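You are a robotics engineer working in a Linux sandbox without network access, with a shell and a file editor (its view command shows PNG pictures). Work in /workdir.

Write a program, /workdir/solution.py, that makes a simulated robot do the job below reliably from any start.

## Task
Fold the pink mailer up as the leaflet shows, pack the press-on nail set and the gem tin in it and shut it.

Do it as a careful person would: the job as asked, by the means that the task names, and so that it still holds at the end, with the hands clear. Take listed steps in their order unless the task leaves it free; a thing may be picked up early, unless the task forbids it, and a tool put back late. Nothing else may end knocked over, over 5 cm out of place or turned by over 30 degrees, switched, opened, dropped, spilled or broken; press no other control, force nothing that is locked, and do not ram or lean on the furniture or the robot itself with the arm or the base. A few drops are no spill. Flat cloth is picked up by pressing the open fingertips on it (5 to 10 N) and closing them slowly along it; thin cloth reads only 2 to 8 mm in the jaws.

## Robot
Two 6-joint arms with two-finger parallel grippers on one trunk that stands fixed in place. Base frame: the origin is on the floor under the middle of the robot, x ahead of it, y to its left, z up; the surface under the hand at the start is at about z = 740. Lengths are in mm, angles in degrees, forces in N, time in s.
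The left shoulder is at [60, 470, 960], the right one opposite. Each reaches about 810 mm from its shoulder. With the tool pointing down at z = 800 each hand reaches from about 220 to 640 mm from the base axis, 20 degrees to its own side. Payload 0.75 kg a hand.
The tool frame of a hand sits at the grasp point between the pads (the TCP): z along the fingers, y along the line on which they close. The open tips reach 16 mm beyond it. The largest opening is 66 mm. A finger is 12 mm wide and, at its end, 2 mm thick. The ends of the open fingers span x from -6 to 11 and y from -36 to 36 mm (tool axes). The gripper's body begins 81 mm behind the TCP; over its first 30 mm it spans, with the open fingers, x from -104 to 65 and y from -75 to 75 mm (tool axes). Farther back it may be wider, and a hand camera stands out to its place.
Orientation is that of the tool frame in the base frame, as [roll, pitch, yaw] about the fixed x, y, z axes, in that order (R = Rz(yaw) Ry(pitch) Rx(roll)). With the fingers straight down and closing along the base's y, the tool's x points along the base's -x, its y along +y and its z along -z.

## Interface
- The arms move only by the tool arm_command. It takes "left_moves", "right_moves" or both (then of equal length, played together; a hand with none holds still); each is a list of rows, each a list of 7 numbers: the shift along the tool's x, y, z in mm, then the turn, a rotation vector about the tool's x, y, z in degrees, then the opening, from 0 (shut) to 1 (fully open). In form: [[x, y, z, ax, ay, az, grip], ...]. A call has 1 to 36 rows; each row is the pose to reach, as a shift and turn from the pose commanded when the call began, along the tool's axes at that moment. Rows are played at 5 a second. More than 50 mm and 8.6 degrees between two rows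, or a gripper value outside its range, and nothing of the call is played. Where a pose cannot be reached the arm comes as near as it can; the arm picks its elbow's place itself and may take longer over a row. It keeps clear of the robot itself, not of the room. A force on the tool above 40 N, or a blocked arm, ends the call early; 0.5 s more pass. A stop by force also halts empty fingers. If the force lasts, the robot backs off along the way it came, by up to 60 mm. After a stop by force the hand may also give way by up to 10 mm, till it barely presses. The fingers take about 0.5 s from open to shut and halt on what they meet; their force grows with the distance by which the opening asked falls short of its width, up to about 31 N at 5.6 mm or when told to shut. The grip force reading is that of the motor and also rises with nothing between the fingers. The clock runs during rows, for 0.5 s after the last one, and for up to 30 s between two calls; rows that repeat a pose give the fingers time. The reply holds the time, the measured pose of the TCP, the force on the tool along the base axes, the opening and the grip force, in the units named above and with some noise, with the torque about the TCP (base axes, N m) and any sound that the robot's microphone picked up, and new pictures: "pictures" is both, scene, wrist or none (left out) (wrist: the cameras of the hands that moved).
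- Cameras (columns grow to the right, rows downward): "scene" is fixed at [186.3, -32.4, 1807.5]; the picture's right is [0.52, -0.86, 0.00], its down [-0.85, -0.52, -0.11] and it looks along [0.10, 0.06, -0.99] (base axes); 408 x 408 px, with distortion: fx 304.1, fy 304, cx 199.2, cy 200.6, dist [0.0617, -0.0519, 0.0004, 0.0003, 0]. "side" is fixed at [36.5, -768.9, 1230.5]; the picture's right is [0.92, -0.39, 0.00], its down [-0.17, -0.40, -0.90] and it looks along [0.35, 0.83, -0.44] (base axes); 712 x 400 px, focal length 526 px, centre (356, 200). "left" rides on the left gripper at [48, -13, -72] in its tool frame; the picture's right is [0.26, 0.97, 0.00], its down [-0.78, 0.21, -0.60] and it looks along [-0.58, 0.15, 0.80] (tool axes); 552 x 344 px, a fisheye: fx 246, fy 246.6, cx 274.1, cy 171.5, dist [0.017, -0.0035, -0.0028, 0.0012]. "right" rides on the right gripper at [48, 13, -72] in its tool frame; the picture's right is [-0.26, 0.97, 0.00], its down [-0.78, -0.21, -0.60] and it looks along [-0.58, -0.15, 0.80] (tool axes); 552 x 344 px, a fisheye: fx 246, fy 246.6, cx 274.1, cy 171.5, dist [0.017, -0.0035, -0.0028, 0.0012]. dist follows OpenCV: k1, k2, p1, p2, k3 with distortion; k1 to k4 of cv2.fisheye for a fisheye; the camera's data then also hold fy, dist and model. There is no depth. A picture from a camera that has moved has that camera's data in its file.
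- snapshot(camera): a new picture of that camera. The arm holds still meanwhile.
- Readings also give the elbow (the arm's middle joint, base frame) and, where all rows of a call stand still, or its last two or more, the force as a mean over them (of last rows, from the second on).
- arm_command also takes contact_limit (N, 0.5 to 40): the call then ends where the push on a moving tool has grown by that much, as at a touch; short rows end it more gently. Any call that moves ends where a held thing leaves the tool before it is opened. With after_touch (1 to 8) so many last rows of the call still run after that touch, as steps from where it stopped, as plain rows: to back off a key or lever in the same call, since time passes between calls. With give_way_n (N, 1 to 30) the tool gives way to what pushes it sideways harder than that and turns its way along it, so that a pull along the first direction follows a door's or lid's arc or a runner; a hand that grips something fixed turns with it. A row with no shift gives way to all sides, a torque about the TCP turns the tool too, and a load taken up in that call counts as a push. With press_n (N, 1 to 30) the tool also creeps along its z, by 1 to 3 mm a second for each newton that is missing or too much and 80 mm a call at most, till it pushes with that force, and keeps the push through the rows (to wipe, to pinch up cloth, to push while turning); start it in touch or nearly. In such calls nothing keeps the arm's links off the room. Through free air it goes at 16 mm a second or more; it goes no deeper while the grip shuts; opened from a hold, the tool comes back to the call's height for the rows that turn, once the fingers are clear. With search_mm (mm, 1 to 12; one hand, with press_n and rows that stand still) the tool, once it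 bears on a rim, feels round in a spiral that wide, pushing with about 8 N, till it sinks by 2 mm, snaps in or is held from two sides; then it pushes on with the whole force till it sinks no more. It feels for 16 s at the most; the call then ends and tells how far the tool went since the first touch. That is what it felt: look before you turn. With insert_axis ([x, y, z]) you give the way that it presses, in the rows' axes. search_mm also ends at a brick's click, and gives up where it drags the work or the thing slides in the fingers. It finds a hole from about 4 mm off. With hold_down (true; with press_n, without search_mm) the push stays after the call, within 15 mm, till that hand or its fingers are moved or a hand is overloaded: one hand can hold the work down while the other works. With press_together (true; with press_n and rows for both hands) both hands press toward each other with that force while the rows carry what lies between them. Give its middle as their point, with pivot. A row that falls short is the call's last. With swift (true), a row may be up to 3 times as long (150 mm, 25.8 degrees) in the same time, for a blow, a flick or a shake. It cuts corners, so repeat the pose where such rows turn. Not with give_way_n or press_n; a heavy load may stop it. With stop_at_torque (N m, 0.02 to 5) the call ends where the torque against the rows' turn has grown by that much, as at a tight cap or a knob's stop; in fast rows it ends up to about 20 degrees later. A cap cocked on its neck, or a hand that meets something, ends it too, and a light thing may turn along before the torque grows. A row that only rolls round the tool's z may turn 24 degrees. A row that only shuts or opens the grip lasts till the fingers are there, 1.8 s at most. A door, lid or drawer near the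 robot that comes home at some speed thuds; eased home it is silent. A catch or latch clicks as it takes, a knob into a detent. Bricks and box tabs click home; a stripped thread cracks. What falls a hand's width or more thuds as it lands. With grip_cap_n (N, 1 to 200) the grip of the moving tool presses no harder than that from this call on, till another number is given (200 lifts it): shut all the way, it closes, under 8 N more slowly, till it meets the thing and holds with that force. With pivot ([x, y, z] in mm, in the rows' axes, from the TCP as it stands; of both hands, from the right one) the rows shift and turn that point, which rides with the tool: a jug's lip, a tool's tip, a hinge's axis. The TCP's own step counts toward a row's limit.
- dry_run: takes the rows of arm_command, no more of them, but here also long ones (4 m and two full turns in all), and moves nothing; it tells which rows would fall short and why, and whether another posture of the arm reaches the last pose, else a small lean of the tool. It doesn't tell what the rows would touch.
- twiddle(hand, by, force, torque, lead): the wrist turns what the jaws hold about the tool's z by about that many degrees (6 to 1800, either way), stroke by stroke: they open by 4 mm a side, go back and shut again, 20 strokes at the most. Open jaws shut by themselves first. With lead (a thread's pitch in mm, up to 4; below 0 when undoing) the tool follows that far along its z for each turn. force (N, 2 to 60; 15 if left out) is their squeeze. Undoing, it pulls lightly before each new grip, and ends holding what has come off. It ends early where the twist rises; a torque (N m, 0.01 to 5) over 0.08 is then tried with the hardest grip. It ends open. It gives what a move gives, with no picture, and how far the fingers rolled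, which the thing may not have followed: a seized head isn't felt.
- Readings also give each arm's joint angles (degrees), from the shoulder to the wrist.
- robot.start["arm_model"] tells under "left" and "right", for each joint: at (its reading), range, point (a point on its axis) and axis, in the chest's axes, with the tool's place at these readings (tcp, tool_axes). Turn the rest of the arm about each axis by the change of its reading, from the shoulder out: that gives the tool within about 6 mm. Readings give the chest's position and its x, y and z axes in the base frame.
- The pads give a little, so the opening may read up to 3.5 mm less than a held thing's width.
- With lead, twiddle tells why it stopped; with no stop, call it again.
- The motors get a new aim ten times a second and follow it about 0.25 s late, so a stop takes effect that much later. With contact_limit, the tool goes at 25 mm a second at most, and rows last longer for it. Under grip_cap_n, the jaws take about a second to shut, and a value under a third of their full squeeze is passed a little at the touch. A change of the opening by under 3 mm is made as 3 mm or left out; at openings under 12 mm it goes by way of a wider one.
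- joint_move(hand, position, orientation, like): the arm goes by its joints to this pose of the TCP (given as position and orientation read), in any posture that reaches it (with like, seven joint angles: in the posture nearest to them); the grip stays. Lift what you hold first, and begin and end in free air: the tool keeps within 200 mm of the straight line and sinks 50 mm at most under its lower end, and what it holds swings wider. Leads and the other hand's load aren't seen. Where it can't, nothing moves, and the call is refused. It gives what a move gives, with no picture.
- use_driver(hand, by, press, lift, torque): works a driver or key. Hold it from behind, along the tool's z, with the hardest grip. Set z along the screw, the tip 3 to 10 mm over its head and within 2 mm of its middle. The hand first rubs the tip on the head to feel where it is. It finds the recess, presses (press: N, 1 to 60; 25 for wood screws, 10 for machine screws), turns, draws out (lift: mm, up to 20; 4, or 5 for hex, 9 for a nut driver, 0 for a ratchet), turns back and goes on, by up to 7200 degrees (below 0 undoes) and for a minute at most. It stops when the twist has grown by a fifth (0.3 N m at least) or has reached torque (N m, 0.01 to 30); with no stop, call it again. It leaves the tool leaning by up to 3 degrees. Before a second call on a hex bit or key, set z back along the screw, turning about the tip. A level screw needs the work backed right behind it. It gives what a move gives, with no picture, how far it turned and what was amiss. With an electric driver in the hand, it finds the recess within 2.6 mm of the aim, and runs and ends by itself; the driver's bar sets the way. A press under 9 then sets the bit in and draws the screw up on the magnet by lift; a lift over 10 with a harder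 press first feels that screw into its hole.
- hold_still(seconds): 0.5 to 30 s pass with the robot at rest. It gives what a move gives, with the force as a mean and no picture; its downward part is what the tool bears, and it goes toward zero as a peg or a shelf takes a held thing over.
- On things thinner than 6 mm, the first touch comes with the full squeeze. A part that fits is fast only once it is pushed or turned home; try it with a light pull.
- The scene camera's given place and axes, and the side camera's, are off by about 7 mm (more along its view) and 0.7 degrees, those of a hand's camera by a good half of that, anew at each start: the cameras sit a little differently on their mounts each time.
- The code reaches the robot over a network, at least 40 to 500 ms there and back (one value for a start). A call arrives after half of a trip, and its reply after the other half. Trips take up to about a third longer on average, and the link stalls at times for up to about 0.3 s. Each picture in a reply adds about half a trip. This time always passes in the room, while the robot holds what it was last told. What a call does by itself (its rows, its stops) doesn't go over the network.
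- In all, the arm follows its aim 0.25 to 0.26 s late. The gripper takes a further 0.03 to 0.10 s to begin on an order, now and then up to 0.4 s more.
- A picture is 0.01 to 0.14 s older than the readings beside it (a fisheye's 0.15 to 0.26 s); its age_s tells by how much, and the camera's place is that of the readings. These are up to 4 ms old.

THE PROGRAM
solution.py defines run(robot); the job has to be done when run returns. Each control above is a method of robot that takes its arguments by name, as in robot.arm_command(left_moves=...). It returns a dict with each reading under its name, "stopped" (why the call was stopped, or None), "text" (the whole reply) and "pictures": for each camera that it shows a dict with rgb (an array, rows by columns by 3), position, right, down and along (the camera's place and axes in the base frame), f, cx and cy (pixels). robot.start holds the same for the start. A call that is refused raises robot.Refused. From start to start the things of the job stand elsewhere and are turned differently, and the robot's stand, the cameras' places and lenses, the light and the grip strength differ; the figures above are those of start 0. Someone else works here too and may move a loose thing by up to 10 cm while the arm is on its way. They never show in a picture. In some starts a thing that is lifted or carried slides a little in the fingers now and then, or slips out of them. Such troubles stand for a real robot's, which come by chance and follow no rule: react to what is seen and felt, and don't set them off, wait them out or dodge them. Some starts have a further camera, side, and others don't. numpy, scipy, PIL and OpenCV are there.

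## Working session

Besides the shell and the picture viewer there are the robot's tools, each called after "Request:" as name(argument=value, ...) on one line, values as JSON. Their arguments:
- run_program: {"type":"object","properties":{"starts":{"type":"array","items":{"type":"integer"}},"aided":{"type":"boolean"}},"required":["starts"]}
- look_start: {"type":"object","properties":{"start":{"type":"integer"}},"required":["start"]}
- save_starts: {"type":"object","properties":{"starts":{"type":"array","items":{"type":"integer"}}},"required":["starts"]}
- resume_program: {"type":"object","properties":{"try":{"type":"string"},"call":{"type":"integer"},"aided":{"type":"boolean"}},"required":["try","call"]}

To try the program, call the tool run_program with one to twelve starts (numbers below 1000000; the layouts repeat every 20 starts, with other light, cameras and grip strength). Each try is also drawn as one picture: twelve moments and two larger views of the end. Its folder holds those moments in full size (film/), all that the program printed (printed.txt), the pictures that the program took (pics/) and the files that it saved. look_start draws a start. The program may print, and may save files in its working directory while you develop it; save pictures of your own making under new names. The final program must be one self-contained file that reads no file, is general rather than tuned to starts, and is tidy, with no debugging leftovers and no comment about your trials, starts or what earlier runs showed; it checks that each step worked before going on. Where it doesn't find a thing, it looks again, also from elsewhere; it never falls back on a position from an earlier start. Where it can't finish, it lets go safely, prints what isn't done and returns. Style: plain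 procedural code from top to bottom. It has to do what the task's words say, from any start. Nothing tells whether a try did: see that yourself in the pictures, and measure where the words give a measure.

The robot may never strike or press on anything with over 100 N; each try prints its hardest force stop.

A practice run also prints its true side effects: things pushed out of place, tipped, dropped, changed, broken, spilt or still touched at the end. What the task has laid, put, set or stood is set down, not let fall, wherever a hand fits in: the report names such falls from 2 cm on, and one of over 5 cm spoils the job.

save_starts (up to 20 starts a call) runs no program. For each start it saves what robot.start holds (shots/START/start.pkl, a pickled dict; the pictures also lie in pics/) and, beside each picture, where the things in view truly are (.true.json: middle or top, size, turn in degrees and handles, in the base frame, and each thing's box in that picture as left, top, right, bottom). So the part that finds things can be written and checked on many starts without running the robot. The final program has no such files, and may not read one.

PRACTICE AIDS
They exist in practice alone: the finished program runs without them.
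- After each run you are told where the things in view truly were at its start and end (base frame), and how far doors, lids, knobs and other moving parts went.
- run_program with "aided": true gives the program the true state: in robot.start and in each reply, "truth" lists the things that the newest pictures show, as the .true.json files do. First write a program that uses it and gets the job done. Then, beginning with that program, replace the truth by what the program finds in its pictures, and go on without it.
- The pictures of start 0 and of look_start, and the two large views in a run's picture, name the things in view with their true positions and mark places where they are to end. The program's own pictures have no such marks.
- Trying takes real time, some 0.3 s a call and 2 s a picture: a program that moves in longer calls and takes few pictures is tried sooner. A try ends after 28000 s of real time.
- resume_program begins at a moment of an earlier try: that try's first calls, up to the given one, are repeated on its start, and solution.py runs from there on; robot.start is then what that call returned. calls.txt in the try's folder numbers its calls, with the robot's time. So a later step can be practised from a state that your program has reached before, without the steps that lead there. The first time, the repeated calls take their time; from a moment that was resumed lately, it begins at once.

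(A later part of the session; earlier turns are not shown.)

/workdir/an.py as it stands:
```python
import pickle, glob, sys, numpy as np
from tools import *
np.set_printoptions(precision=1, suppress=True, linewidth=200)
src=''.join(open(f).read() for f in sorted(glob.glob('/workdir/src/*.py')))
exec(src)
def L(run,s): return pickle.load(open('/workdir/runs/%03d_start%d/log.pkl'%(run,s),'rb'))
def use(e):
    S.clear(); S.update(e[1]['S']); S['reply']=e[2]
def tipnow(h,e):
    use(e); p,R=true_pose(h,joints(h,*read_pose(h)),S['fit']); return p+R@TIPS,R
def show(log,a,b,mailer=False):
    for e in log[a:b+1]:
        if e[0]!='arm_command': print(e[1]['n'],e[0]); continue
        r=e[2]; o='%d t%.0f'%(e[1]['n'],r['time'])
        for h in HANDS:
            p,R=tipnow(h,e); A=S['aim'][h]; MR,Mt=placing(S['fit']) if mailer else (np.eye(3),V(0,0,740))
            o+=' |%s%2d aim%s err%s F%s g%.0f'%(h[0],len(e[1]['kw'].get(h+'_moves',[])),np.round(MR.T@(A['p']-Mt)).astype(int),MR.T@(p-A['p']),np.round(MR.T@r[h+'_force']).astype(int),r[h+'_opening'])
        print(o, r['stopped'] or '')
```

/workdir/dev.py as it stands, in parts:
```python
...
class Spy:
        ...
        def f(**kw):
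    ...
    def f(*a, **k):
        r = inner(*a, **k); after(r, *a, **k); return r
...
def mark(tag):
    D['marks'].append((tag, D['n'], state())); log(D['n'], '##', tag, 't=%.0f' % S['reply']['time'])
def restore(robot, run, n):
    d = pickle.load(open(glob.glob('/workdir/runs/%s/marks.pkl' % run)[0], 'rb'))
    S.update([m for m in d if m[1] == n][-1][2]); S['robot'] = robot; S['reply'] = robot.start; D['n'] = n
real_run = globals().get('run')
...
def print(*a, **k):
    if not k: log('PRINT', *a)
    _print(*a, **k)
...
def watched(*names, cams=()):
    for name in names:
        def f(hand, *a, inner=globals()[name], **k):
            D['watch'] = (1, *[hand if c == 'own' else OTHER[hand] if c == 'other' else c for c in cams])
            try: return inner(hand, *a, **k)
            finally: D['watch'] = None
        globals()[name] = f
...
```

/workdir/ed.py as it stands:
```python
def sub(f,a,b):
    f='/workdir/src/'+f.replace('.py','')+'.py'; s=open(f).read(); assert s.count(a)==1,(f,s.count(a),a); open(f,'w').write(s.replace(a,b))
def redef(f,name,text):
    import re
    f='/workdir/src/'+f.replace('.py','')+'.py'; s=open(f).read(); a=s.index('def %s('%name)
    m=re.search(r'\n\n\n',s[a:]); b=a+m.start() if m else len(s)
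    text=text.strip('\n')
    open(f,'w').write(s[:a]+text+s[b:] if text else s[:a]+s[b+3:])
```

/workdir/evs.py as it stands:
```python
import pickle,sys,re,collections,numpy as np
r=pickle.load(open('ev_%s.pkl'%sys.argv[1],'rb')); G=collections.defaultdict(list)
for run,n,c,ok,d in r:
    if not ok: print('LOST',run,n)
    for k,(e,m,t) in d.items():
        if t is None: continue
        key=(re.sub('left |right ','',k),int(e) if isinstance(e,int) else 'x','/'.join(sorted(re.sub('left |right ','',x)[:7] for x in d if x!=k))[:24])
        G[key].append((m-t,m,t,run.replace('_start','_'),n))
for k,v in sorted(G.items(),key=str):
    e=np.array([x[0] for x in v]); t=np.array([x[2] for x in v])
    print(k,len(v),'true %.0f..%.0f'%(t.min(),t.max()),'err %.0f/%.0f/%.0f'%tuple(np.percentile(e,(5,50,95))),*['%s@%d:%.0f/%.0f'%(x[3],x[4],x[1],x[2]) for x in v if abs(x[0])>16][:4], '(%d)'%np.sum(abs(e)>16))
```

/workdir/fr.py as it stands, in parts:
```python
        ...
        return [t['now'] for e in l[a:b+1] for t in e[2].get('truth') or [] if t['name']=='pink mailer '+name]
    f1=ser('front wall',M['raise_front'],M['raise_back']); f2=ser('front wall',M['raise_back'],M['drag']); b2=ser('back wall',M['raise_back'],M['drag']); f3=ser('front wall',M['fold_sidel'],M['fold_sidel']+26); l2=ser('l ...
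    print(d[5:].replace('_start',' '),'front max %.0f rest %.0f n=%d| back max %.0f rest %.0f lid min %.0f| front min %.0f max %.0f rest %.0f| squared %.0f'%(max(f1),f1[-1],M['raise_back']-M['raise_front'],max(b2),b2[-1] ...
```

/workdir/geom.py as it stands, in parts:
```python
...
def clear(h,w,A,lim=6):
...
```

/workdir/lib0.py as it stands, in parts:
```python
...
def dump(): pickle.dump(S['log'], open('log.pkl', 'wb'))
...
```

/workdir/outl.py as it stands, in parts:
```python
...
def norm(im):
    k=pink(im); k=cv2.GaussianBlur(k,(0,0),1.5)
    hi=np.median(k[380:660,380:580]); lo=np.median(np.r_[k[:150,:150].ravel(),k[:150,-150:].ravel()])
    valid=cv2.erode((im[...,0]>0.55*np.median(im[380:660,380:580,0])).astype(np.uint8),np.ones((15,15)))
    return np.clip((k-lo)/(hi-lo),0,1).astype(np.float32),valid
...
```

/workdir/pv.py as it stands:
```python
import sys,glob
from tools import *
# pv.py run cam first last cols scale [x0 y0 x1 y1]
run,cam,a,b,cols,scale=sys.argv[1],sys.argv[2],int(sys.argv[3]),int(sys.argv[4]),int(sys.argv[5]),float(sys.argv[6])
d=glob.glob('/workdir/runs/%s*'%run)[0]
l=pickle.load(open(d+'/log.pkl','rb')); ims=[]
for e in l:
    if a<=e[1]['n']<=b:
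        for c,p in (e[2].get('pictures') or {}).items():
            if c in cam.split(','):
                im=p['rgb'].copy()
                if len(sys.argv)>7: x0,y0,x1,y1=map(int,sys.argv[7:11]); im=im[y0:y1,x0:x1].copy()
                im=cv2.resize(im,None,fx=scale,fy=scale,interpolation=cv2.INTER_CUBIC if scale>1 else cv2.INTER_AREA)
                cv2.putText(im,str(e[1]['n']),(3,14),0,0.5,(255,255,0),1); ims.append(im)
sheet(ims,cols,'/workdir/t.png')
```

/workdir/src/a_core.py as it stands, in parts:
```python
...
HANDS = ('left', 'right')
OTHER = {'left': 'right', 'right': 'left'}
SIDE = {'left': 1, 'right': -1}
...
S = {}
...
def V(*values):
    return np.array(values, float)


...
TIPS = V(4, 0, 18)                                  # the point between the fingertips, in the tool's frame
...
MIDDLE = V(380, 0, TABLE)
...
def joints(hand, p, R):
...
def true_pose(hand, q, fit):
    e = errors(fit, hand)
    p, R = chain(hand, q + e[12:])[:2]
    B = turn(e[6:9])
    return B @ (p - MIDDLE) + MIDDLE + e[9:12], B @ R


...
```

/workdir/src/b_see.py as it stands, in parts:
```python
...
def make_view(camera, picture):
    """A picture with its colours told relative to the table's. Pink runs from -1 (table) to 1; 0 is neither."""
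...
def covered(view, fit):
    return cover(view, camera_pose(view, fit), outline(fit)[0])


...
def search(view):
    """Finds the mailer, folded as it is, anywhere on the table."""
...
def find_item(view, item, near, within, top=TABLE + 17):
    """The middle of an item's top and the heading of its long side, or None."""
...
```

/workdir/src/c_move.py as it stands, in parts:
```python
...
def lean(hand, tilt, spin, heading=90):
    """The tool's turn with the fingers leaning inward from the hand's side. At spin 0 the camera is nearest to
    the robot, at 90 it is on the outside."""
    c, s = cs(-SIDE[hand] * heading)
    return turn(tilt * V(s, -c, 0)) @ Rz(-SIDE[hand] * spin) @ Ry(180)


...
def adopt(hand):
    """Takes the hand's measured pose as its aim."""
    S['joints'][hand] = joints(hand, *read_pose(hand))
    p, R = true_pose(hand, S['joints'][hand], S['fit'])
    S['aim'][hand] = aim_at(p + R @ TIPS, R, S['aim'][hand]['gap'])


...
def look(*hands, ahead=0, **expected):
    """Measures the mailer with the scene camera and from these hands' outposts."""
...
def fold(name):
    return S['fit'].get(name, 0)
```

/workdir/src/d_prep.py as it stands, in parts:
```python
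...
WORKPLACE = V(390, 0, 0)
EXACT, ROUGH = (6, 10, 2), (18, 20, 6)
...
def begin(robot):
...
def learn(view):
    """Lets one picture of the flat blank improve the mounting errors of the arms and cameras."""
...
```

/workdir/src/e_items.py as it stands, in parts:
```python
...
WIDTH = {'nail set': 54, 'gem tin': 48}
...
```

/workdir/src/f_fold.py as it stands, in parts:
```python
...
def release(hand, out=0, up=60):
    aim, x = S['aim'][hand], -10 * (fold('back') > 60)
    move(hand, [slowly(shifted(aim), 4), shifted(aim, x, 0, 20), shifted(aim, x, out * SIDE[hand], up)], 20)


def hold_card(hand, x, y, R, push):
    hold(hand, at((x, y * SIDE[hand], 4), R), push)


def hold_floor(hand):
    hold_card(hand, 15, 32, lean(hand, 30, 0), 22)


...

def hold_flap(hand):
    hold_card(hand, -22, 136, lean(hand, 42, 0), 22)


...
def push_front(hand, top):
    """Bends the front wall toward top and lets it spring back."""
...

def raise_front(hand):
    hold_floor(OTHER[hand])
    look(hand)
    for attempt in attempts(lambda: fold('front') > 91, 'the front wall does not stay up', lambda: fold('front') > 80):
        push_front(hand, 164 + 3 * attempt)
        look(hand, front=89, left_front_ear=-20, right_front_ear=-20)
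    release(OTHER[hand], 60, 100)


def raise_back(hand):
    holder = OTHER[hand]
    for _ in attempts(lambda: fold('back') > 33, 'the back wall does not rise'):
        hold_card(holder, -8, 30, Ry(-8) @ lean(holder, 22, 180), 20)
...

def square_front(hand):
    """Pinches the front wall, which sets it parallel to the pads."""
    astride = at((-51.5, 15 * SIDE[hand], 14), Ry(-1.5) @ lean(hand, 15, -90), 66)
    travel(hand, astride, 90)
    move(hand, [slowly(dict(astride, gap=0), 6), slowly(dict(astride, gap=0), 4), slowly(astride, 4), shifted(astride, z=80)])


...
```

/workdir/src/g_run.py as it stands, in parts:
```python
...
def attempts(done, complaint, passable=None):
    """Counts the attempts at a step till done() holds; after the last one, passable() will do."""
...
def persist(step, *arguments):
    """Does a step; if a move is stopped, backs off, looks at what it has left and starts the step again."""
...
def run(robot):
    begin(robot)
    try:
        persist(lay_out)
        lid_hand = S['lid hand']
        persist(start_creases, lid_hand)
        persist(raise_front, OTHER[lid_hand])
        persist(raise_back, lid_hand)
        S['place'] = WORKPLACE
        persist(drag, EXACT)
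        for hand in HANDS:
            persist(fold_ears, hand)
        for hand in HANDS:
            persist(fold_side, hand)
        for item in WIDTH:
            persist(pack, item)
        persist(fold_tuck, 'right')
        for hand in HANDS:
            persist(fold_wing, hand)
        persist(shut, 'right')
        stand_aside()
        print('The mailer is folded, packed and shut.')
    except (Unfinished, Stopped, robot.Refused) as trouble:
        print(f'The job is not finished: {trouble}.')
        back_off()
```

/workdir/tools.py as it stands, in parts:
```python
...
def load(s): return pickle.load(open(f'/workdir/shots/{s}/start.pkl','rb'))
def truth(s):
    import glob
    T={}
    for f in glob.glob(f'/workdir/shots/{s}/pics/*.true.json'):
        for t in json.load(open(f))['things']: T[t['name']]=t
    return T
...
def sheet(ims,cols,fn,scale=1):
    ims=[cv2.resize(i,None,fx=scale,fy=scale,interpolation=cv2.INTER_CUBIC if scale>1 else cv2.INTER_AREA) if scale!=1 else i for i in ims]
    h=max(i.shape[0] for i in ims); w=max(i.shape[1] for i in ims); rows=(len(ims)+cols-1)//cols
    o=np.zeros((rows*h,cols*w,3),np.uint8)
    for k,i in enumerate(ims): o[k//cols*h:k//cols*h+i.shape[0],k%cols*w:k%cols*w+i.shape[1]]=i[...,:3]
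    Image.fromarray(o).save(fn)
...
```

View /workdir/t.png

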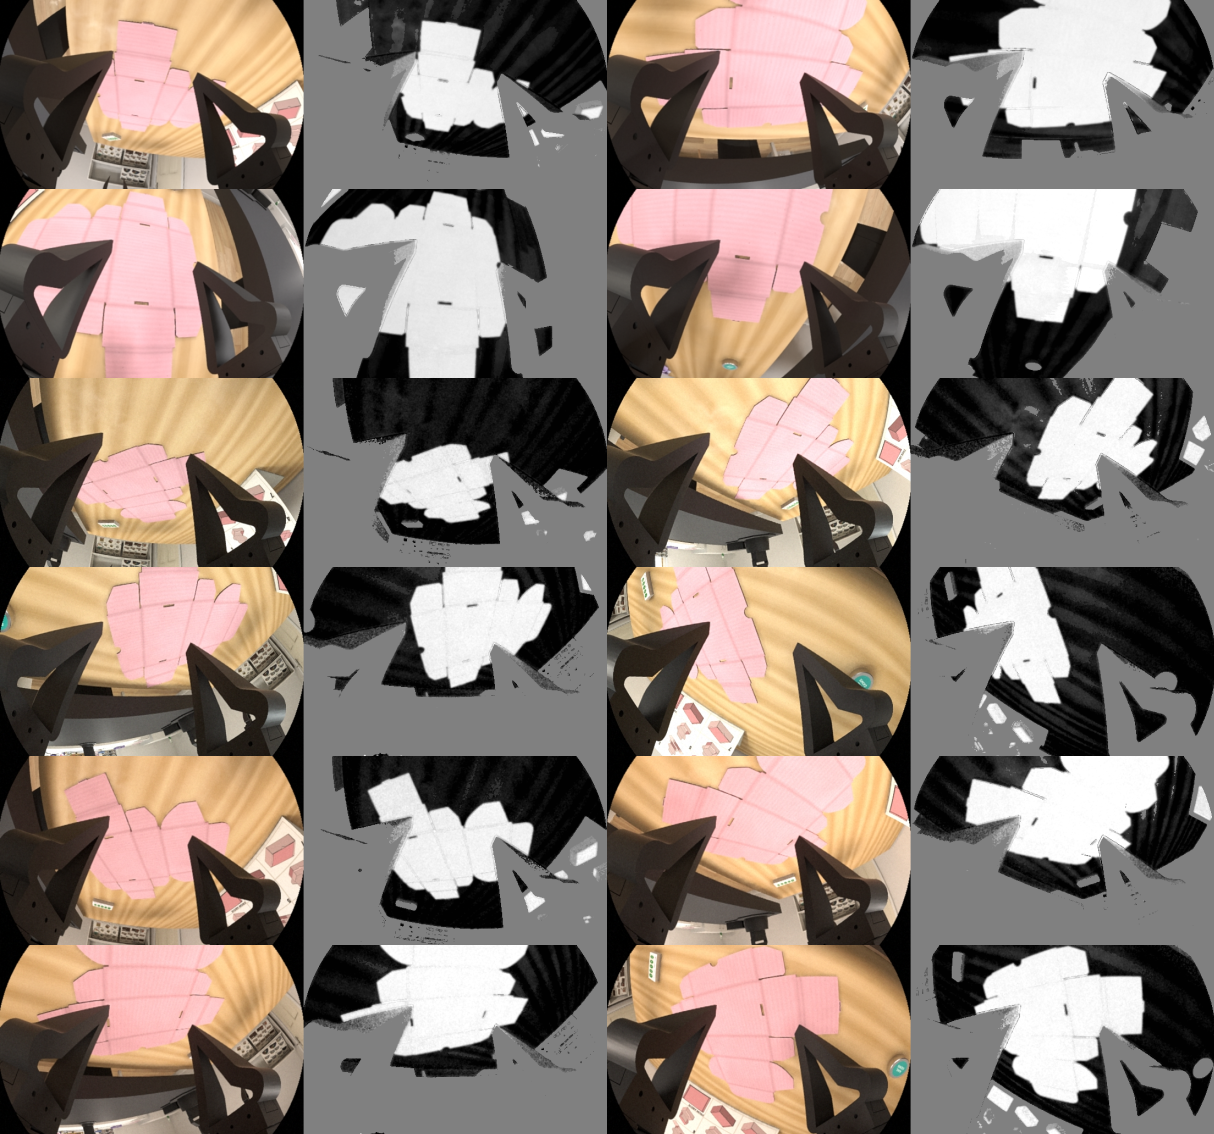

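```bash
cd /workdir && cat > q4.py <<'E'
from an import *
rows=[]
for s in [*range(20),*range(200,220)]:
    d=load(s); T=truth(s); m=T['pink mailer']
    class R: start=d
    S.clear(); begin(R); S['fit'].update(x=m['centre'][0],y=m['centre'][1],yaw=m['yaw']+90)
    for c in ('scene','left','right'):
        p=d['pictures'][c]; v=make_view(c,p)
        cov=cv2.erode((covered(v,S['fit'])>0).astype(np.uint8),np.ones((9,9) if c=='scene' else (21,21)))>0
        k=cov&(v['light']>0.55)&(v['blue']>0.2)
        if k.sum()<200: continue
        rows.append(((v['pink'][k]>0.3).mean(),s,c,k.sum(),p['rgb'],v))
        if c=='scene':
            o=''
            for item in WIDTH:
                t=[t for n,t in T.items() if item in n and 'goal' not in n][0]; f=find_item(v,item,MIDDLE,560)
                if not f: o+=' %s MISSED at %s'%(item,np.round(t['centre']))
                elif np.linalg.norm(f[0]-t['centre'][:2])>22: o+=' %s err %s'%(item,f[0]-t['centre'][:2])
            if o: print(s,o)
rows.sort(key=lambda r:r[0])
ims=[]
for r in rows[:4]+[r for r in rows if r[1] in (11,215) and r[2]=='scene']:
    print(r[:4]); v=r[5]; g=np.dstack([(v['pink']*127+128).astype(np.uint8)]*3); g[v['white']]=(90,160,255)
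    ims.append(cv2.resize(np.hstack([r[4],g]),(760,300),interpolation=cv2.INTER_AREA))
sheet(ims,2,'/workdir/t.png')
E
python q4.py
```

```text
0  nail set MISSED at [ 307. -295.  748.]
1  nail set MISSED at [ 358. -247.  748.]
5  nail set MISSED at [ 324. -354.  748.]
6  nail set MISSED at [ 300. -284.  748.]
8  gem tin MISSED at [283. 250. 748.]
9  gem tin err [ 3.3 23.1]
11  nail set MISSED at [ 300. -265.  748.]
12  nail set MISSED at [ 337. -208.  748.]
13  nail set MISSED at [ 286. -244.  748.]
14  nail set MISSED at [ 327. -246.  748.]
16  nail set MISSED at [ 318. -299.  748.]
17  nail set MISSED at [ 319. -176.  748.]
19  nail set MISSED at [ 301. -213.  748.]
201  nail set MISSED at [ 358. -247.  748.]
202  nail set MISSED at [ 297. -291.  748.]
205  nail set MISSED at [ 324. -354.  748.] gem tin MISSED at [337. 281. 748.]
207  nail set MISSED at [ 338. -193.  748.]
210  nail set MISSED at [ 334. -214.  748.]
211  nail set MISSED at [ 300. -265.  748.]
212  nail set MISSED at [ 337. -208.  748.]
214  nail set MISSED at [ 327. -245.  748.]
219  nail set MISSED at [ 301. -213.  748.]
(np.float64(0.9767729521715228), 8, 'left', np.int64(7276))
(np.float64(0.9847502859321388), 0, 'right', np.int64(7869))
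(np.float64(0.98516228748068), 200, 'right', np.int64(9705))
(np.float64(0.9864932466233116), 205, 'scene', np.int64(5997))
(np.float64(0.9951271509060454), 215, 'scene', np.int64(6567))
(np.float64(0.9980569948186528), 11, 'scene', np.int64(6176))
```

View /workdir/t.png

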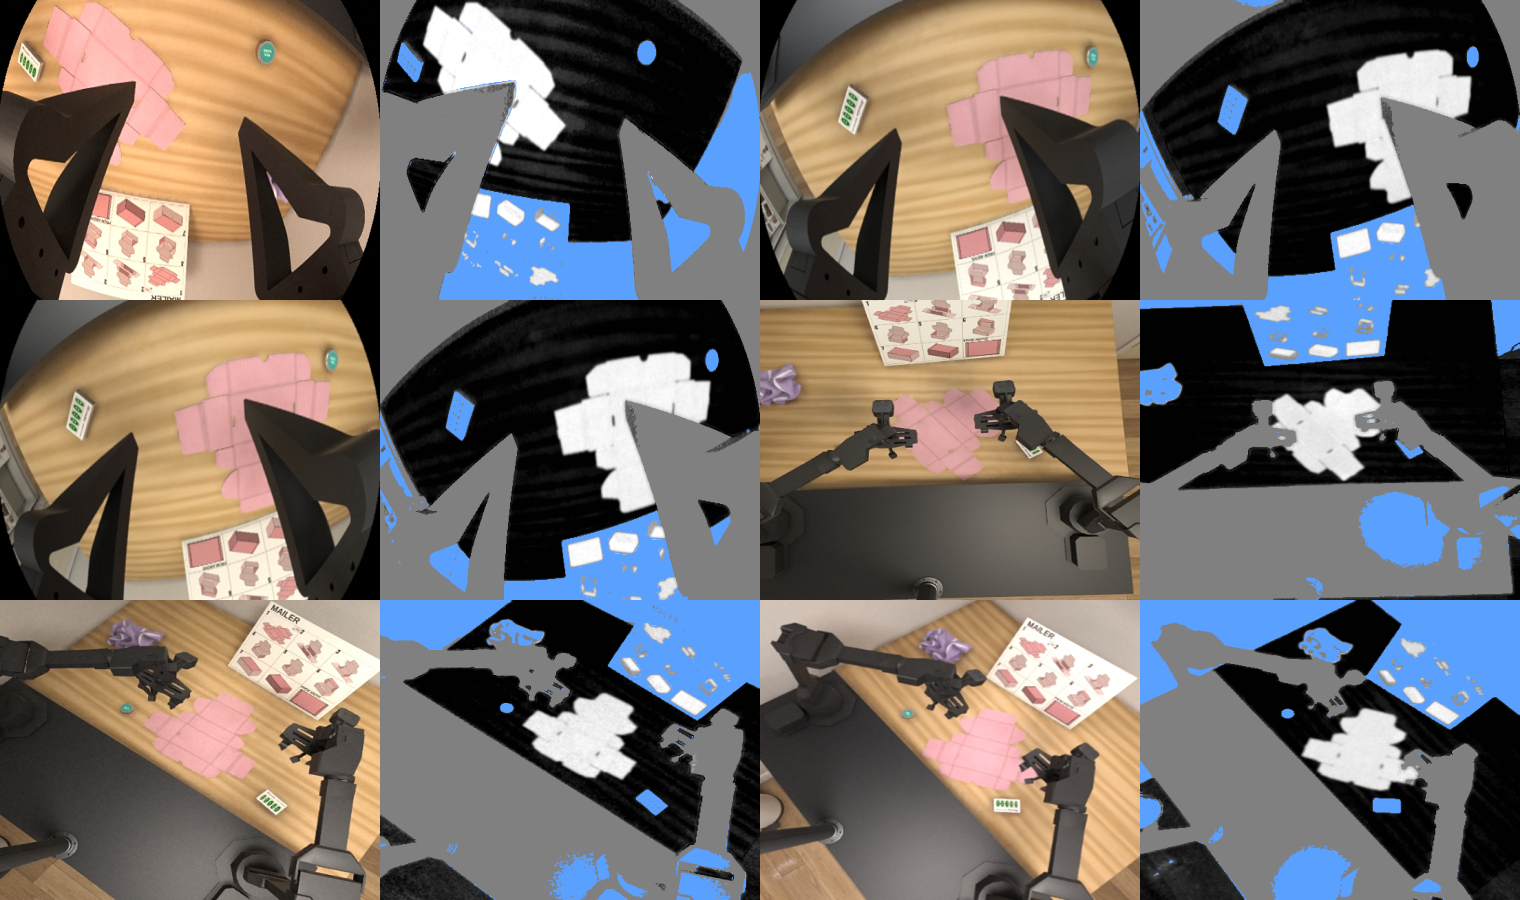

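```bash
cd /workdir && cat > q5.py <<'E'
# offline calibration replay on logged pictures
from an import *
from multiprocessing import Pool
def one(a):
    run,s=a; l=L(run,s)
    class R: start=l[0][2]
    S.clear(); begin(R); end=[n for t,n,_ in pickle.load(open('runs/%d_start%d/marks.pkl'%(run,s),'rb')) if t.startswith('start_cr')][0]
    snaps=[(e[1]['n'],*list(e[2]['pictures'].items())[0]) for e in l[1:end+1] if e[0]=='snapshot']
    o=''
    for part in (snaps[:11],snaps[-17:]):
        S['spread'][:3,:3]+=np.diag(V(50,50,20)**2)
        for n,c,p in part:
            v=make_view(c,p)
            if c=='scene': search(v)
            o+=c[0] if learn(v) else c[0].upper()+'!'
        o+=' '
    old=l[end+1][1]['S']['fit']
    d=[]
    for h in HANDS:
        q=joints(h,V(390,30*SIDE[h],760),lean(h,30,0)); a=true_pose(h,q,S['fit']); b=true_pose(h,q,old)
        d.append(str((a[0]+a[1]@TIPS-b[0]-b[1]@TIPS)-V(S['fit']['x']-old['x'],S['fit']['y']-old['y'],0)))
    return '%d %s change %s'%(s,o,' '.join(d))
if __name__=='__main__':
    for r in Pool(2).map(one,[(109,32),(105,25),(109,56),(109,31),(105,22),(109,21)]): print(r)
E
python q5.py; time python ev.py src clip; python evs.py clip | cut -c1-170
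```

```text
32 slL!lllrrrrr sllllllllrrrrrrrr  change [-6.8  1.9 -0.3] [-0.1  0.1 -0.1]
25 slllllrrrrr sllllllllrrrrrrrr  change [ 0.8  1.  -1.5] [-0.2 -0.1  0.1]
56 slllllrrrrr sllllllllrrrrrrrr  change [-0.8 -0.8 -1.4] [-0.  -0.1  0.2]
31 slllllrrrrr sllllllllrrrrrrrr  change [ 0.2 -0.2 -0.3] [-0.  -0.1 -0.2]
22 slllllrrrrr slllllllL!rrrrrrrr  change [-0.  0.  0.] [ 0.  0. -0.]
21 slllllrrrrr sllllllllrrrrrrrr  change [-0. -0.  0.] [ 0.  0. -0.]
('back ear', -30, 'back/back ea/front') 32 true -39..-30 err 1/2/9 (0)
('back ear', 96, 'back') 32 true 100..101 err -9/-7/-5 (0)
('back', 16, 'front') 18 true 4..18 err -0/-0/0 (0)
('back', 18, 'front') 16 true 15..19 err -0/-0/0 (0)
('back', 44, 'lid') 16 true 40..42 err -2/-1/-1 (0)
('back', 72, 'back ea') 32 true 71..80 err -2/-1/-0 (0)
('back', 89, 'lid') 14 true 88..90 err -1/-1/0 (0)
('back', 92, 'back ea/back ea/front') 16 true 94..98 err -0/0/1 (0)
('front ear', -20, 'front/front e') 74 true -42..-10 err -1/1/2 (0)
('front ear', 96, 'front') 31 true 96..101 err -9/-4/-0 (0)
('front', 0, 'back') 18 true 0..18 err -1/-1/-1 (0)
('front', 14, 'back') 16 true 9..16 err -2/-1/-0 (0)
('front', 72, 'back/back ea/back ea') 16 true 70..80 err 0/1/1 (0)
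('front', 72, 'front e') 31 true 71..82 err -1/1/2 (0)
('front', 89, '') 16 true 87..89 err -1/-0/1 (0)
('front', 89, 'front e/front e') 37 true 86..96 err -0/0/1 (0)
('hem', 'x', 'outer w') 32 true 5..8 err -2/0/5 (0)
('hem', 14, 'outer w') 50 true -1..16 err -3/-2/3 (0)
('hem', 90, 'outer w') 64 true 90..90 err -17/-14/3 098_1@309:72/90 098_1@350:73/90 098_18@320:72/90 098_18@373:73/90 (10)
('lid', 0, 'back') 14 true -0..1 err 1/2/2 (0)
('lid', 0, 'tuck') 15 true -1..1 err -3/-2/3 (0)
('lid', 0, 'wing') 30 true -1..3 err -1/1/2 (0)
('lid', 3, 'back') 16 true 1..6 err 1/2/2 (0)
('lid', 44, '') 15 true 40..44 err 1/1/2 (0)
('lid', 90, 'tuck/wing/wing') 18 true 53..92 err -6/1/5 (0)
('outer wall', 'x', 'hem') 32 true 33..85 err -52/-23/1 098_1@330:39/82 098_16@367:38/83 098_17@355:37/83 098_18@349:40/85 (16)
('outer wall', 34, 'hem') 50 true -0..85 err -50/-1/3 098_1@324:36/82 098_16@361:36/83 098_17@349:35/83 098_18@343:39/85 (16)
('outer wall', 90, 'hem') 64 true 90..90 err -7/-3/-0 (0)
('tuck', 62, 'lid') 15 true 64..71 err -3/0/2 (0)
('tuck', 89, 'lid/wing/wing') 18 true 63..88 err -5/1/2 (0)
('wing', 86, 'lid') 30 true 87..93 err -1/2/5 (0)
('wing', 91, 'lid/tuck/wing') 36 true 89..93 err -1/4/7 098_17@566:70/90 (1)
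real	1m42.335s
user	3m17.720s
sys	0m1.606s
```

```bash
cd /workdir && python - <<'E'
from ed import *
redef('f_fold','hold_flap','''
def hold_flap(hand, x=-22):
    hold_card(hand, x, 136, lean(hand, 42, 0), 22)
''')
redef('f_fold','raise_front','''
def raise_front(hand):
    if fold('back') < 60:
        hold_floor(OTHER[hand])
    else:
        hold_flap(OTHER[hand], 22)
    look(hand)
    for attempt in attempts(lambda: fold('front') > 91, 'the front wall does not stay up', lambda: fold('front') > 80):
        push_front(hand, 164 + 3 * attempt)
        look(hand, front=89, back=fold('back'), left_front_ear=-20, right_front_ear=-20)
    release(OTHER[hand], 60, 100)
''')
sub('g_run',"""        persist(raise_back, lid_hand)
""","""        persist(raise_back, lid_hand)
        if fold('front') < 66:      # the lid has bent it out again
            persist(raise_front, OTHER[lid_hand])
""")
sub('f_fold',"""    square_front(hand)
    look(hand, front=89)
    release""","""    for _ in attempts(lambda: 86.5 < fold('front') < 91, 'the front wall is not upright', lambda: fold('front') > 75):
        square_front(hand)
        look(hand, front=89)
    release""")
E
cat > x2.py <<'E'
def main(robot):
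    restore(robot,'109_start32',215)
    fit=pickle.load(open('/workdir/fit32.pkl','rb'))
    S['fit'].update({k:v for k,v in fit.items() if isinstance(k,tuple)})
    for h in HANDS: adopt(h)
    look(*HANDS)
    watched('push_front',cams=('side',))
    persist(raise_front,'right')
    S['place']=WORKPLACE
    persist(drag,EXACT)
    for h in HANDS: persist(fold_ears,h)
    for h in HANDS: persist(fold_side,h)
    mark('end')
E
python - <<'E'
import q5,pickle
print(q5.one((109,32))); pickle.dump(q5.S['fit'],open('fit32.pkl','wb'))
E
./mk x2.py; grep -h "f=.*/" runs/109_start{21,23,26,27,29,30,31,34}/log.txt | grep -o ' f=8[0-9]/8[0-9]' | sort | uniq -c | sort -k2 | tr '\n' ' '
```

```text
32 slL!lllrrrrr sllllllllrrrrrrrr  change [-6.8  1.9 -0.3] [-0.1  0.1 -0.1]
      1  f=80/81       1  f=81/80       1  f=82/80       1  f=82/81       1  f=84/80       2  f=87/86       1  f=87/87       3  f=87/88       1  f=88/80       2  f=88/87       8  f=88/88       1  f=89/87       1  f=89/88       3  f=89/89 
```

```bash
cd /workdir && sed -i "s/86.5 < fold('front') < 91/85.5 < fold('front') < 91/" src/f_fold.py && ./mk x2.py
```

```text
(no output)
```

Request:
resume_program(try="109_start32", call=215, aided=true)

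```text
start 32: the program ran to its end; ended at 1175 s after 210 calls; force stops 0; side effects: none; picture: runs/111_start32/film.png
truly, at the start (base frame, mm): pink mailer middle [371.0, 172.0, 741.0], turned -110.0 degrees; press-on nail set middle [337.0, -208.0, 748.0], turned 53.0 degrees; pink mailer inside top [375.0, 171.0, 743.0], turned -110.0 degrees; gem tin middle [346.0, 419.0, 748.0], turned -129.0 degrees; pink mailer right inner wall middle [310.0, 0.0, 741.0], turned to -0.0 degrees (shut 90.0, open 0.0); pink mailer right wall top middle [320.0, 30.0, 741.0], turned to -0.0 degrees (shut 90.0, open 0.0); pink mailer right outer wall middle [331.0, 61.0, 741.0], turned to -0.0 degrees (shut 90.0, open 0.0); pink mailer right front ear middle [260.0, 98.0, 741.0], turned to -0.0 degrees (shut 90.0, open 0.0); pink mailer right back ear middle [410.0, 44.0, 741.0], turned to 0.0 degrees (shut 90.0, open 0.0); pink mailer front wall middle [296.0, 199.0, 741.0], turned to 0.0 degrees (shut 90.0, open 0.0); pink mailer right lid wing middle [489.0, 25.0, 741.0], turned to 0.0 degrees (shut 90.0, open 0.0); pink mailer back wall middle [448.0, 144.0, 741.0], turned to -0.0 degrees (shut 90.0, open 0.0); pink mailer lid middle [522.0, 117.0, 741.0], turned to -0.0 degrees (shut 90.0, open 0.0); pink mailer left front ear middle [333.0, 300.0, 741.0], turned to -0.0 degrees (shut 90.0, open 0.0); pink mailer left wall top middle [423.0, 314.0, 741.0], turned to -0.0 degrees (shut 90.0, open 0.0); pink mailer left inner wall middle [433.0, 344.0, 741.0], turned to -0.0 degrees (shut 90.0, open 0.0)
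truly, at the end (base frame, mm): pink mailer middle [407.0, 2.0, 741.0], turned -90.0 degrees; press-on nail set middle [335.0, -332.0, 748.0], turned 53.0 degrees; pink mailer inside top [411.0, 2.0, 743.0], turned -90.0 degrees; gem tin middle [346.0, 419.0, 748.0], turned -129.0 degrees; pink mailer left lid wing middle [457.0, 100.0, 851.0], turned to 0.1 degrees (shut 90.0, open 0.0); pink mailer right lid wing middle [457.0, -97.0, 851.0], turned to -1.4 degrees (shut 90.0, open 0.0); pink mailer left wall top middle [407.0, 87.0, 800.0], turned to 94.3 degrees (shut 90.0, open 0.0); pink mailer right wall top middle [407.0, -84.0, 800.0], turned to 94.4 degrees (shut 90.0, open 0.0); pink mailer left outer wall middle [407.0, 90.0, 771.0], turned to 89.6 degrees (shut 90.0, open 0.0); pink mailer right outer wall middle [407.0, -87.0, 771.0], turned to 89.6 degrees (shut 90.0, open 0.0); pink mailer left inner wall middle [407.0, 83.0, 771.0], turned to 84.9 degrees (shut 90.0, open 0.0); pink mailer left front ear middle [378.0, 87.0, 770.0], turned to 90.0 degrees (shut 90.0, open 0.0); pink mailer right inner wall middle [407.0, -80.0, 771.0], turned to 84.9 degrees (shut 90.0, open 0.0); pink mailer right front ear middle [377.0, -83.0, 770.0], turned to 89.9 degrees (shut 90.0, open 0.0); pink mailer right back ear middle [436.0, -83.0, 770.0], turned to 89.9 degrees (shut 90.0, open 0.0); pink mailer tuck flap middle [454.0, 2.0, 926.0], turned to 0.9 degrees (shut 90.0, open 0.0)
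truly, parts that move: pink mailer right inner wall turns from 90 (shut) to 0 (open) degrees: -0 at the start, -0 to 111 on the way, 84.9 at the end; pink mailer right wall top turns from 90 (shut) to 0 (open) degrees: -0 at the start, -0.1 to 98.9 on the way, 94.4 at the end; pink mailer right outer wall turns from 90 (shut) to 0 (open) degrees: -0 at the start, -0 to 90.7 on the way, 89.6 at the end; pink mailer right front ear turns from 90 (shut) to 0 (open) degrees: -0 at the start, -73 to 170.3 on the way, 89.9 at the end; pink mailer right back ear turns from 90 (shut) to 0 (open) degrees: 0 at the start, -76 to 172 on the way, 89.9 at the end; pink mailer front wall turns from 90 (shut) to 0 (open) degrees: 0 at the start, 0 to 161.1 on the way, 89.4 at the end; pink mailer right lid wing turns from 90 (shut) to 0 (open) degrees: 0 at the start, -5.2 to 0 on the way, -1.4 at the end; pink mailer back wall turns from 90 (shut) to 0 (open) degrees: -0 at the start, -0 to 161.8 on the way, 89.4 at the end
```

```bash
cd /workdir; cut -c1-210 runs/111_start32/log.txt | head -50; python pv.py 111_start32 side 225 262 4 1.0 200 40 600 330
```

```text
219 see slr (397 10 10)e(-1.4 0.0 0.2) d0.03
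219 ## raise_front right t=628
226 see slr (392 -1 0)e(-2.2 -0.1 0.2) d0.00
231 see sr (392 -1 0)e(-2.0 -0.4 0.2) d0.00
235 w R(-67 -29 46) e(-2 3 2) F(1 1 4) | f=59 b=97 l=4 lfe=-8 lbe=-43 rfe=-8 rbe=-43 | (394 -1 742) 0.0 
238 w R(5 -45 35) e(-1 0 3) F(-9 -6 7) | f=140 b=82 l=4 lfe=-11 lbe=-43 rfe=-11 rbe=-43 | (396 -1 742) 1.0 
241 w R(7 -45 33) e(-2 0 2) F(-9 -7 8) | f=144 b=81 l=4 lfe=-17 lbe=-43 rfe=-17 rbe=-43 | (396 -1 742) 1.0 
244 w R(9 -45 32) e(-3 0 2) F(-11 -9 11) | f=146 b=81 l=3 lfe=-22 lbe=-43 rfe=-22 rbe=-43 | (396 -1 741) 1.0 
247 w R(10 -45 30) e(-3 0 3) F(-12 -8 14) | f=148 b=81 l=2 lfe=-26 lbe=-43 rfe=-26 rbe=-43 | (396 -1 741) 1.0 
250 w R(11 -44 29) e(-3 1 4) F(-13 -9 16) | f=150 b=81 l=2 lfe=-31 lbe=-43 rfe=-31 rbe=-43 | (396 -1 741) 1.0 
253 w R(11 -44 28) e(-3 1 5) F(-12 -9 20) | f=152 b=81 l=2 lfe=-38 lbe=-43 rfe=-38 rbe=-43 rwi=-2 | (396 -1 741) 1.0 
256 w R(13 -44 25) e(-3 1 5) F(-14 -11 20) | f=156 b=81 l=2 lfe=-54 lbe=-43 rfe=-54 rbe=-43 rwi=-4 | (396 -1 741) 1.0 
260 w R(-52 -38 99) e(-2 -3 -1) F(1 0 -6) | f=96 b=81 lfe=-41 lbe=-43 rfe=-41 rbe=-42 | (396 -1 742) 1.0 
263 see sr (393 -2 1)e(-2.8 -1.2 -0.2) f=96/96 b=80/81 lfe=-40/-41 rfe=-40/-41 d0.00
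264 ## drag (6, 10, 2) t=712
264 ## fold_ears left t=712
269 see sl (394 -2 1)e(-1.9 -0.2 -0.4) d0.00
279 see sl (394 -2 0)e(-3.3 -0.9 -0.5) b=78/81 lbe=93/101 d0.00
287 see sl (395 -2 0)e(-2.0 -0.9 -0.5) f=84/84 lfe=96/100 lbe=93/101 d0.03
292 see slr (396 1 1)e(-2.0 -0.2 -0.3) lfe=97/100 lbe=93/101 d0.00
292 ## fold_ears right t=802
297 see sr (397 -0 1)e(-1.8 -0.4 -0.3) lfe=97/100 lbe=94/101 d0.01
307 see sr (397 -1 1)e(-2.8 -0.9 -0.5) b=74/75 lfe=97/100 lbe=95/101 rbe=94/100 d0.01
315 see sr (398 -1 1)e(-1.7 -0.6 -0.1) f=87/83 lfe=97/100 lbe=96/101 rfe=100/99 rbe=94/100 d0.04
320 see slr (399 -1 1)e(-2.2 -0.0 -0.1) lbe=97/101 rbe=94/100 d0.00
320 ## fold_side left t=896
325 see sl (399 -0 1)e(-2.1 -0.5 -0.2) lbe=97/101 rbe=95/100 d0.00
332 see sl (399 1 1)e(-2.3 1.5 -0.2) b=87/88 l=3/3 lbe=97/101 rbe=95/100 d0.01
337 see sl (401 -0 1)e(-0.8 0.8 -0.2) f=87/88 lbe=97/101 rbe=95/100 d0.01
344 see sl (402 -0 1)e(-1.2 -0.2 -0.3) lbe=97/101 rbe=95/100 d0.01
354 see sl (402 -1 1)e(-1.1 -0.7 -0.3) lbe=97/101 low=35/39 lwt=8/7 liw=8/1 rbe=95/100 d0.02
360 see sl (403 1 1)e(-0.7 0.1 -0.2) lbe=97/101 low=35/39 lwt=7/7 liw=7/1 rbe=96/100 d0.02
366 heard: click
372 see sl (404 5 1)e(-0.8 3.6 -0.2) lfe=98/90 lbe=96/90 low=90/90 lwt=94/83 liw=94/97 rbe=96/100 d0.02
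380 see slr (404 2 1)e(-1.2 0.3 -0.4) lfe=80/90 lbe=80/90 low=87/90 lwt=76/94 liw=76/85 rbe=97/100 d0.01
380 ## fold_side right t=1054
385 see sr (404 1 1)e(-1.9 -0.2 -0.3) lwt=90/94 liw=90/85 rbe=97/100 d0.01
395 see sr (405 1 1)e(-1.5 -0.5 -0.2) lwt=90/94 liw=90/85 rbe=97/100 row=34/83 rwt=12/15 riw=12/7 d0.02
401 see sr (407 2 1)e(-0.2 1.0 -0.4) lwt=90/94 liw=90/85 rbe=97/100 row=32/83 rwt=12/9 riw=12/7 d0.02
411 heard: click
417 see sr (407 1 -1)e(-0.6 0.2 0.4) l=6/3 lwt=90/94 liw=90/85 rfe=102/90 rbe=97/90 row=87/90 rwt=84/82 riw=84/98 d0.01
425 see slr (405 3 0)e(-1.8 1.2 0.1) lwt=90/94 liw=90/85 rfe=90/90 rbe=90/90 row=85/90 rwt=74/94 riw=74/85 d0.01
425 ## end t=1174
```

View /workdir/t.png

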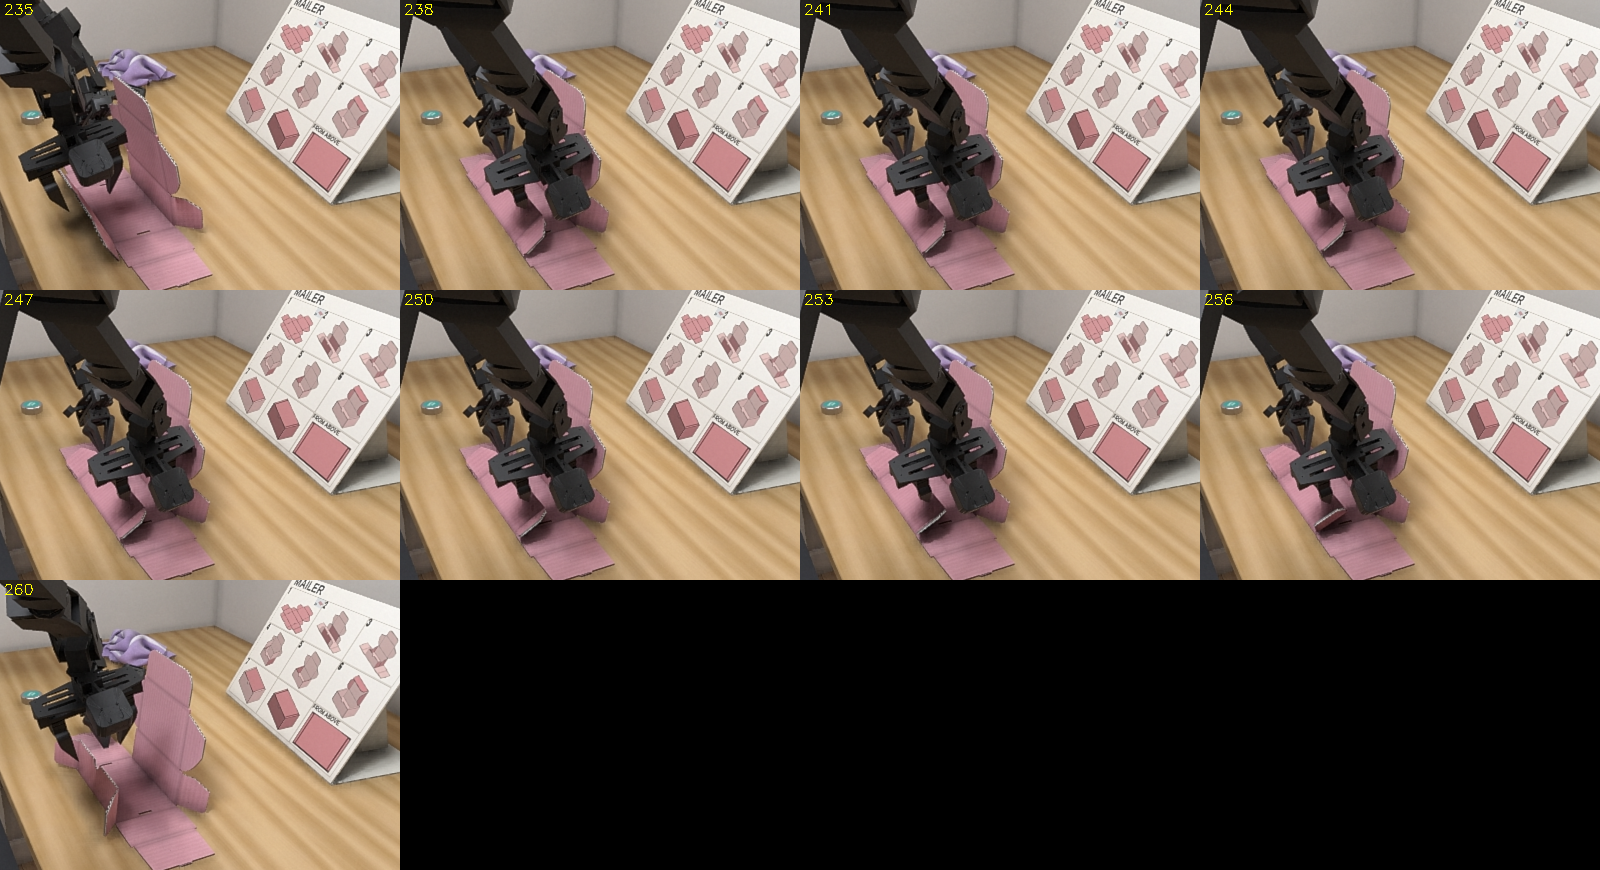

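```bash
cd /workdir && python - <<'E'
from ed import *
redef('f_fold','raise_front','''
def raise_front(hand):
    holder = OTHER[hand]
    for _ in attempts(lambda: fold('front') > 45, 'the front wall does not rise'):
        hold_floor(holder)
        look(hand)
        push_front(hand, 132)
        look(hand, front=64)
        release(holder, 60, 100)
    hold_flap(holder, 22)
    look(hand)
    for attempt in attempts(lambda: fold('front') > 91, 'the front wall does not stay up', lambda: fold('front') > 80):
        push_front(hand, 164 + 3 * attempt)
        look(hand, front=89, back=fold('back'), left_front_ear=-20, right_front_ear=-20)
    release(holder, 60, 100)
''')
E
cat > x2.py <<'E'
def main(robot):
    g=globals(); inner=g['persist']
    def until(step,*a):
        if step is fold_ears: mark('end'); raise KeyboardInterrupt
        inner(step,*a)
    g['persist']=until
    try: real_run(robot)
    except KeyboardInterrupt: pass
E
./mk x2.py; cat ov
```

```text
#!/usr/bin/env python3
import sys,glob,re
for d in sorted(glob.glob('/workdir/runs/%s_start*'%sys.argv[1]),key=lambda d:int(d.split('start')[-1])):
    o=[]; last=''
    for l in open(d+'/log.txt'):
        l=l.strip(); n=l.split(' ')[0]
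        if '##' in l: w=l.split(); o.append('%s%s@%s'%(w[2].replace('fold_','').replace('raise_','r').replace('start_','')[:5],w[3][0] if len(w)>4 and w[3][0] in 'lrng' else '',n))
        elif 'STOP' in l and 'left the tool' not in l: o.append('['+n+' '+re.sub(r'stopped in |row \d+ |\(the readings.*| on the tool passed its limit|; the comm.*','',l.split('STOP ')[1])[:45]+']')
        elif 'LOST' in l: o.append('[LOST %s]'%n)
        elif 'PRINT' in l or 'Error' in l: o.append('=> '+l.replace('PRINT ',''))
        elif ' see ' in l: last=l
    print(d.split('/')[-1],' '.join(o)); print('   ',re.sub(r' [lr]([fb]e|wt|iw|ow)=-?\d+/\d+','',last))
```

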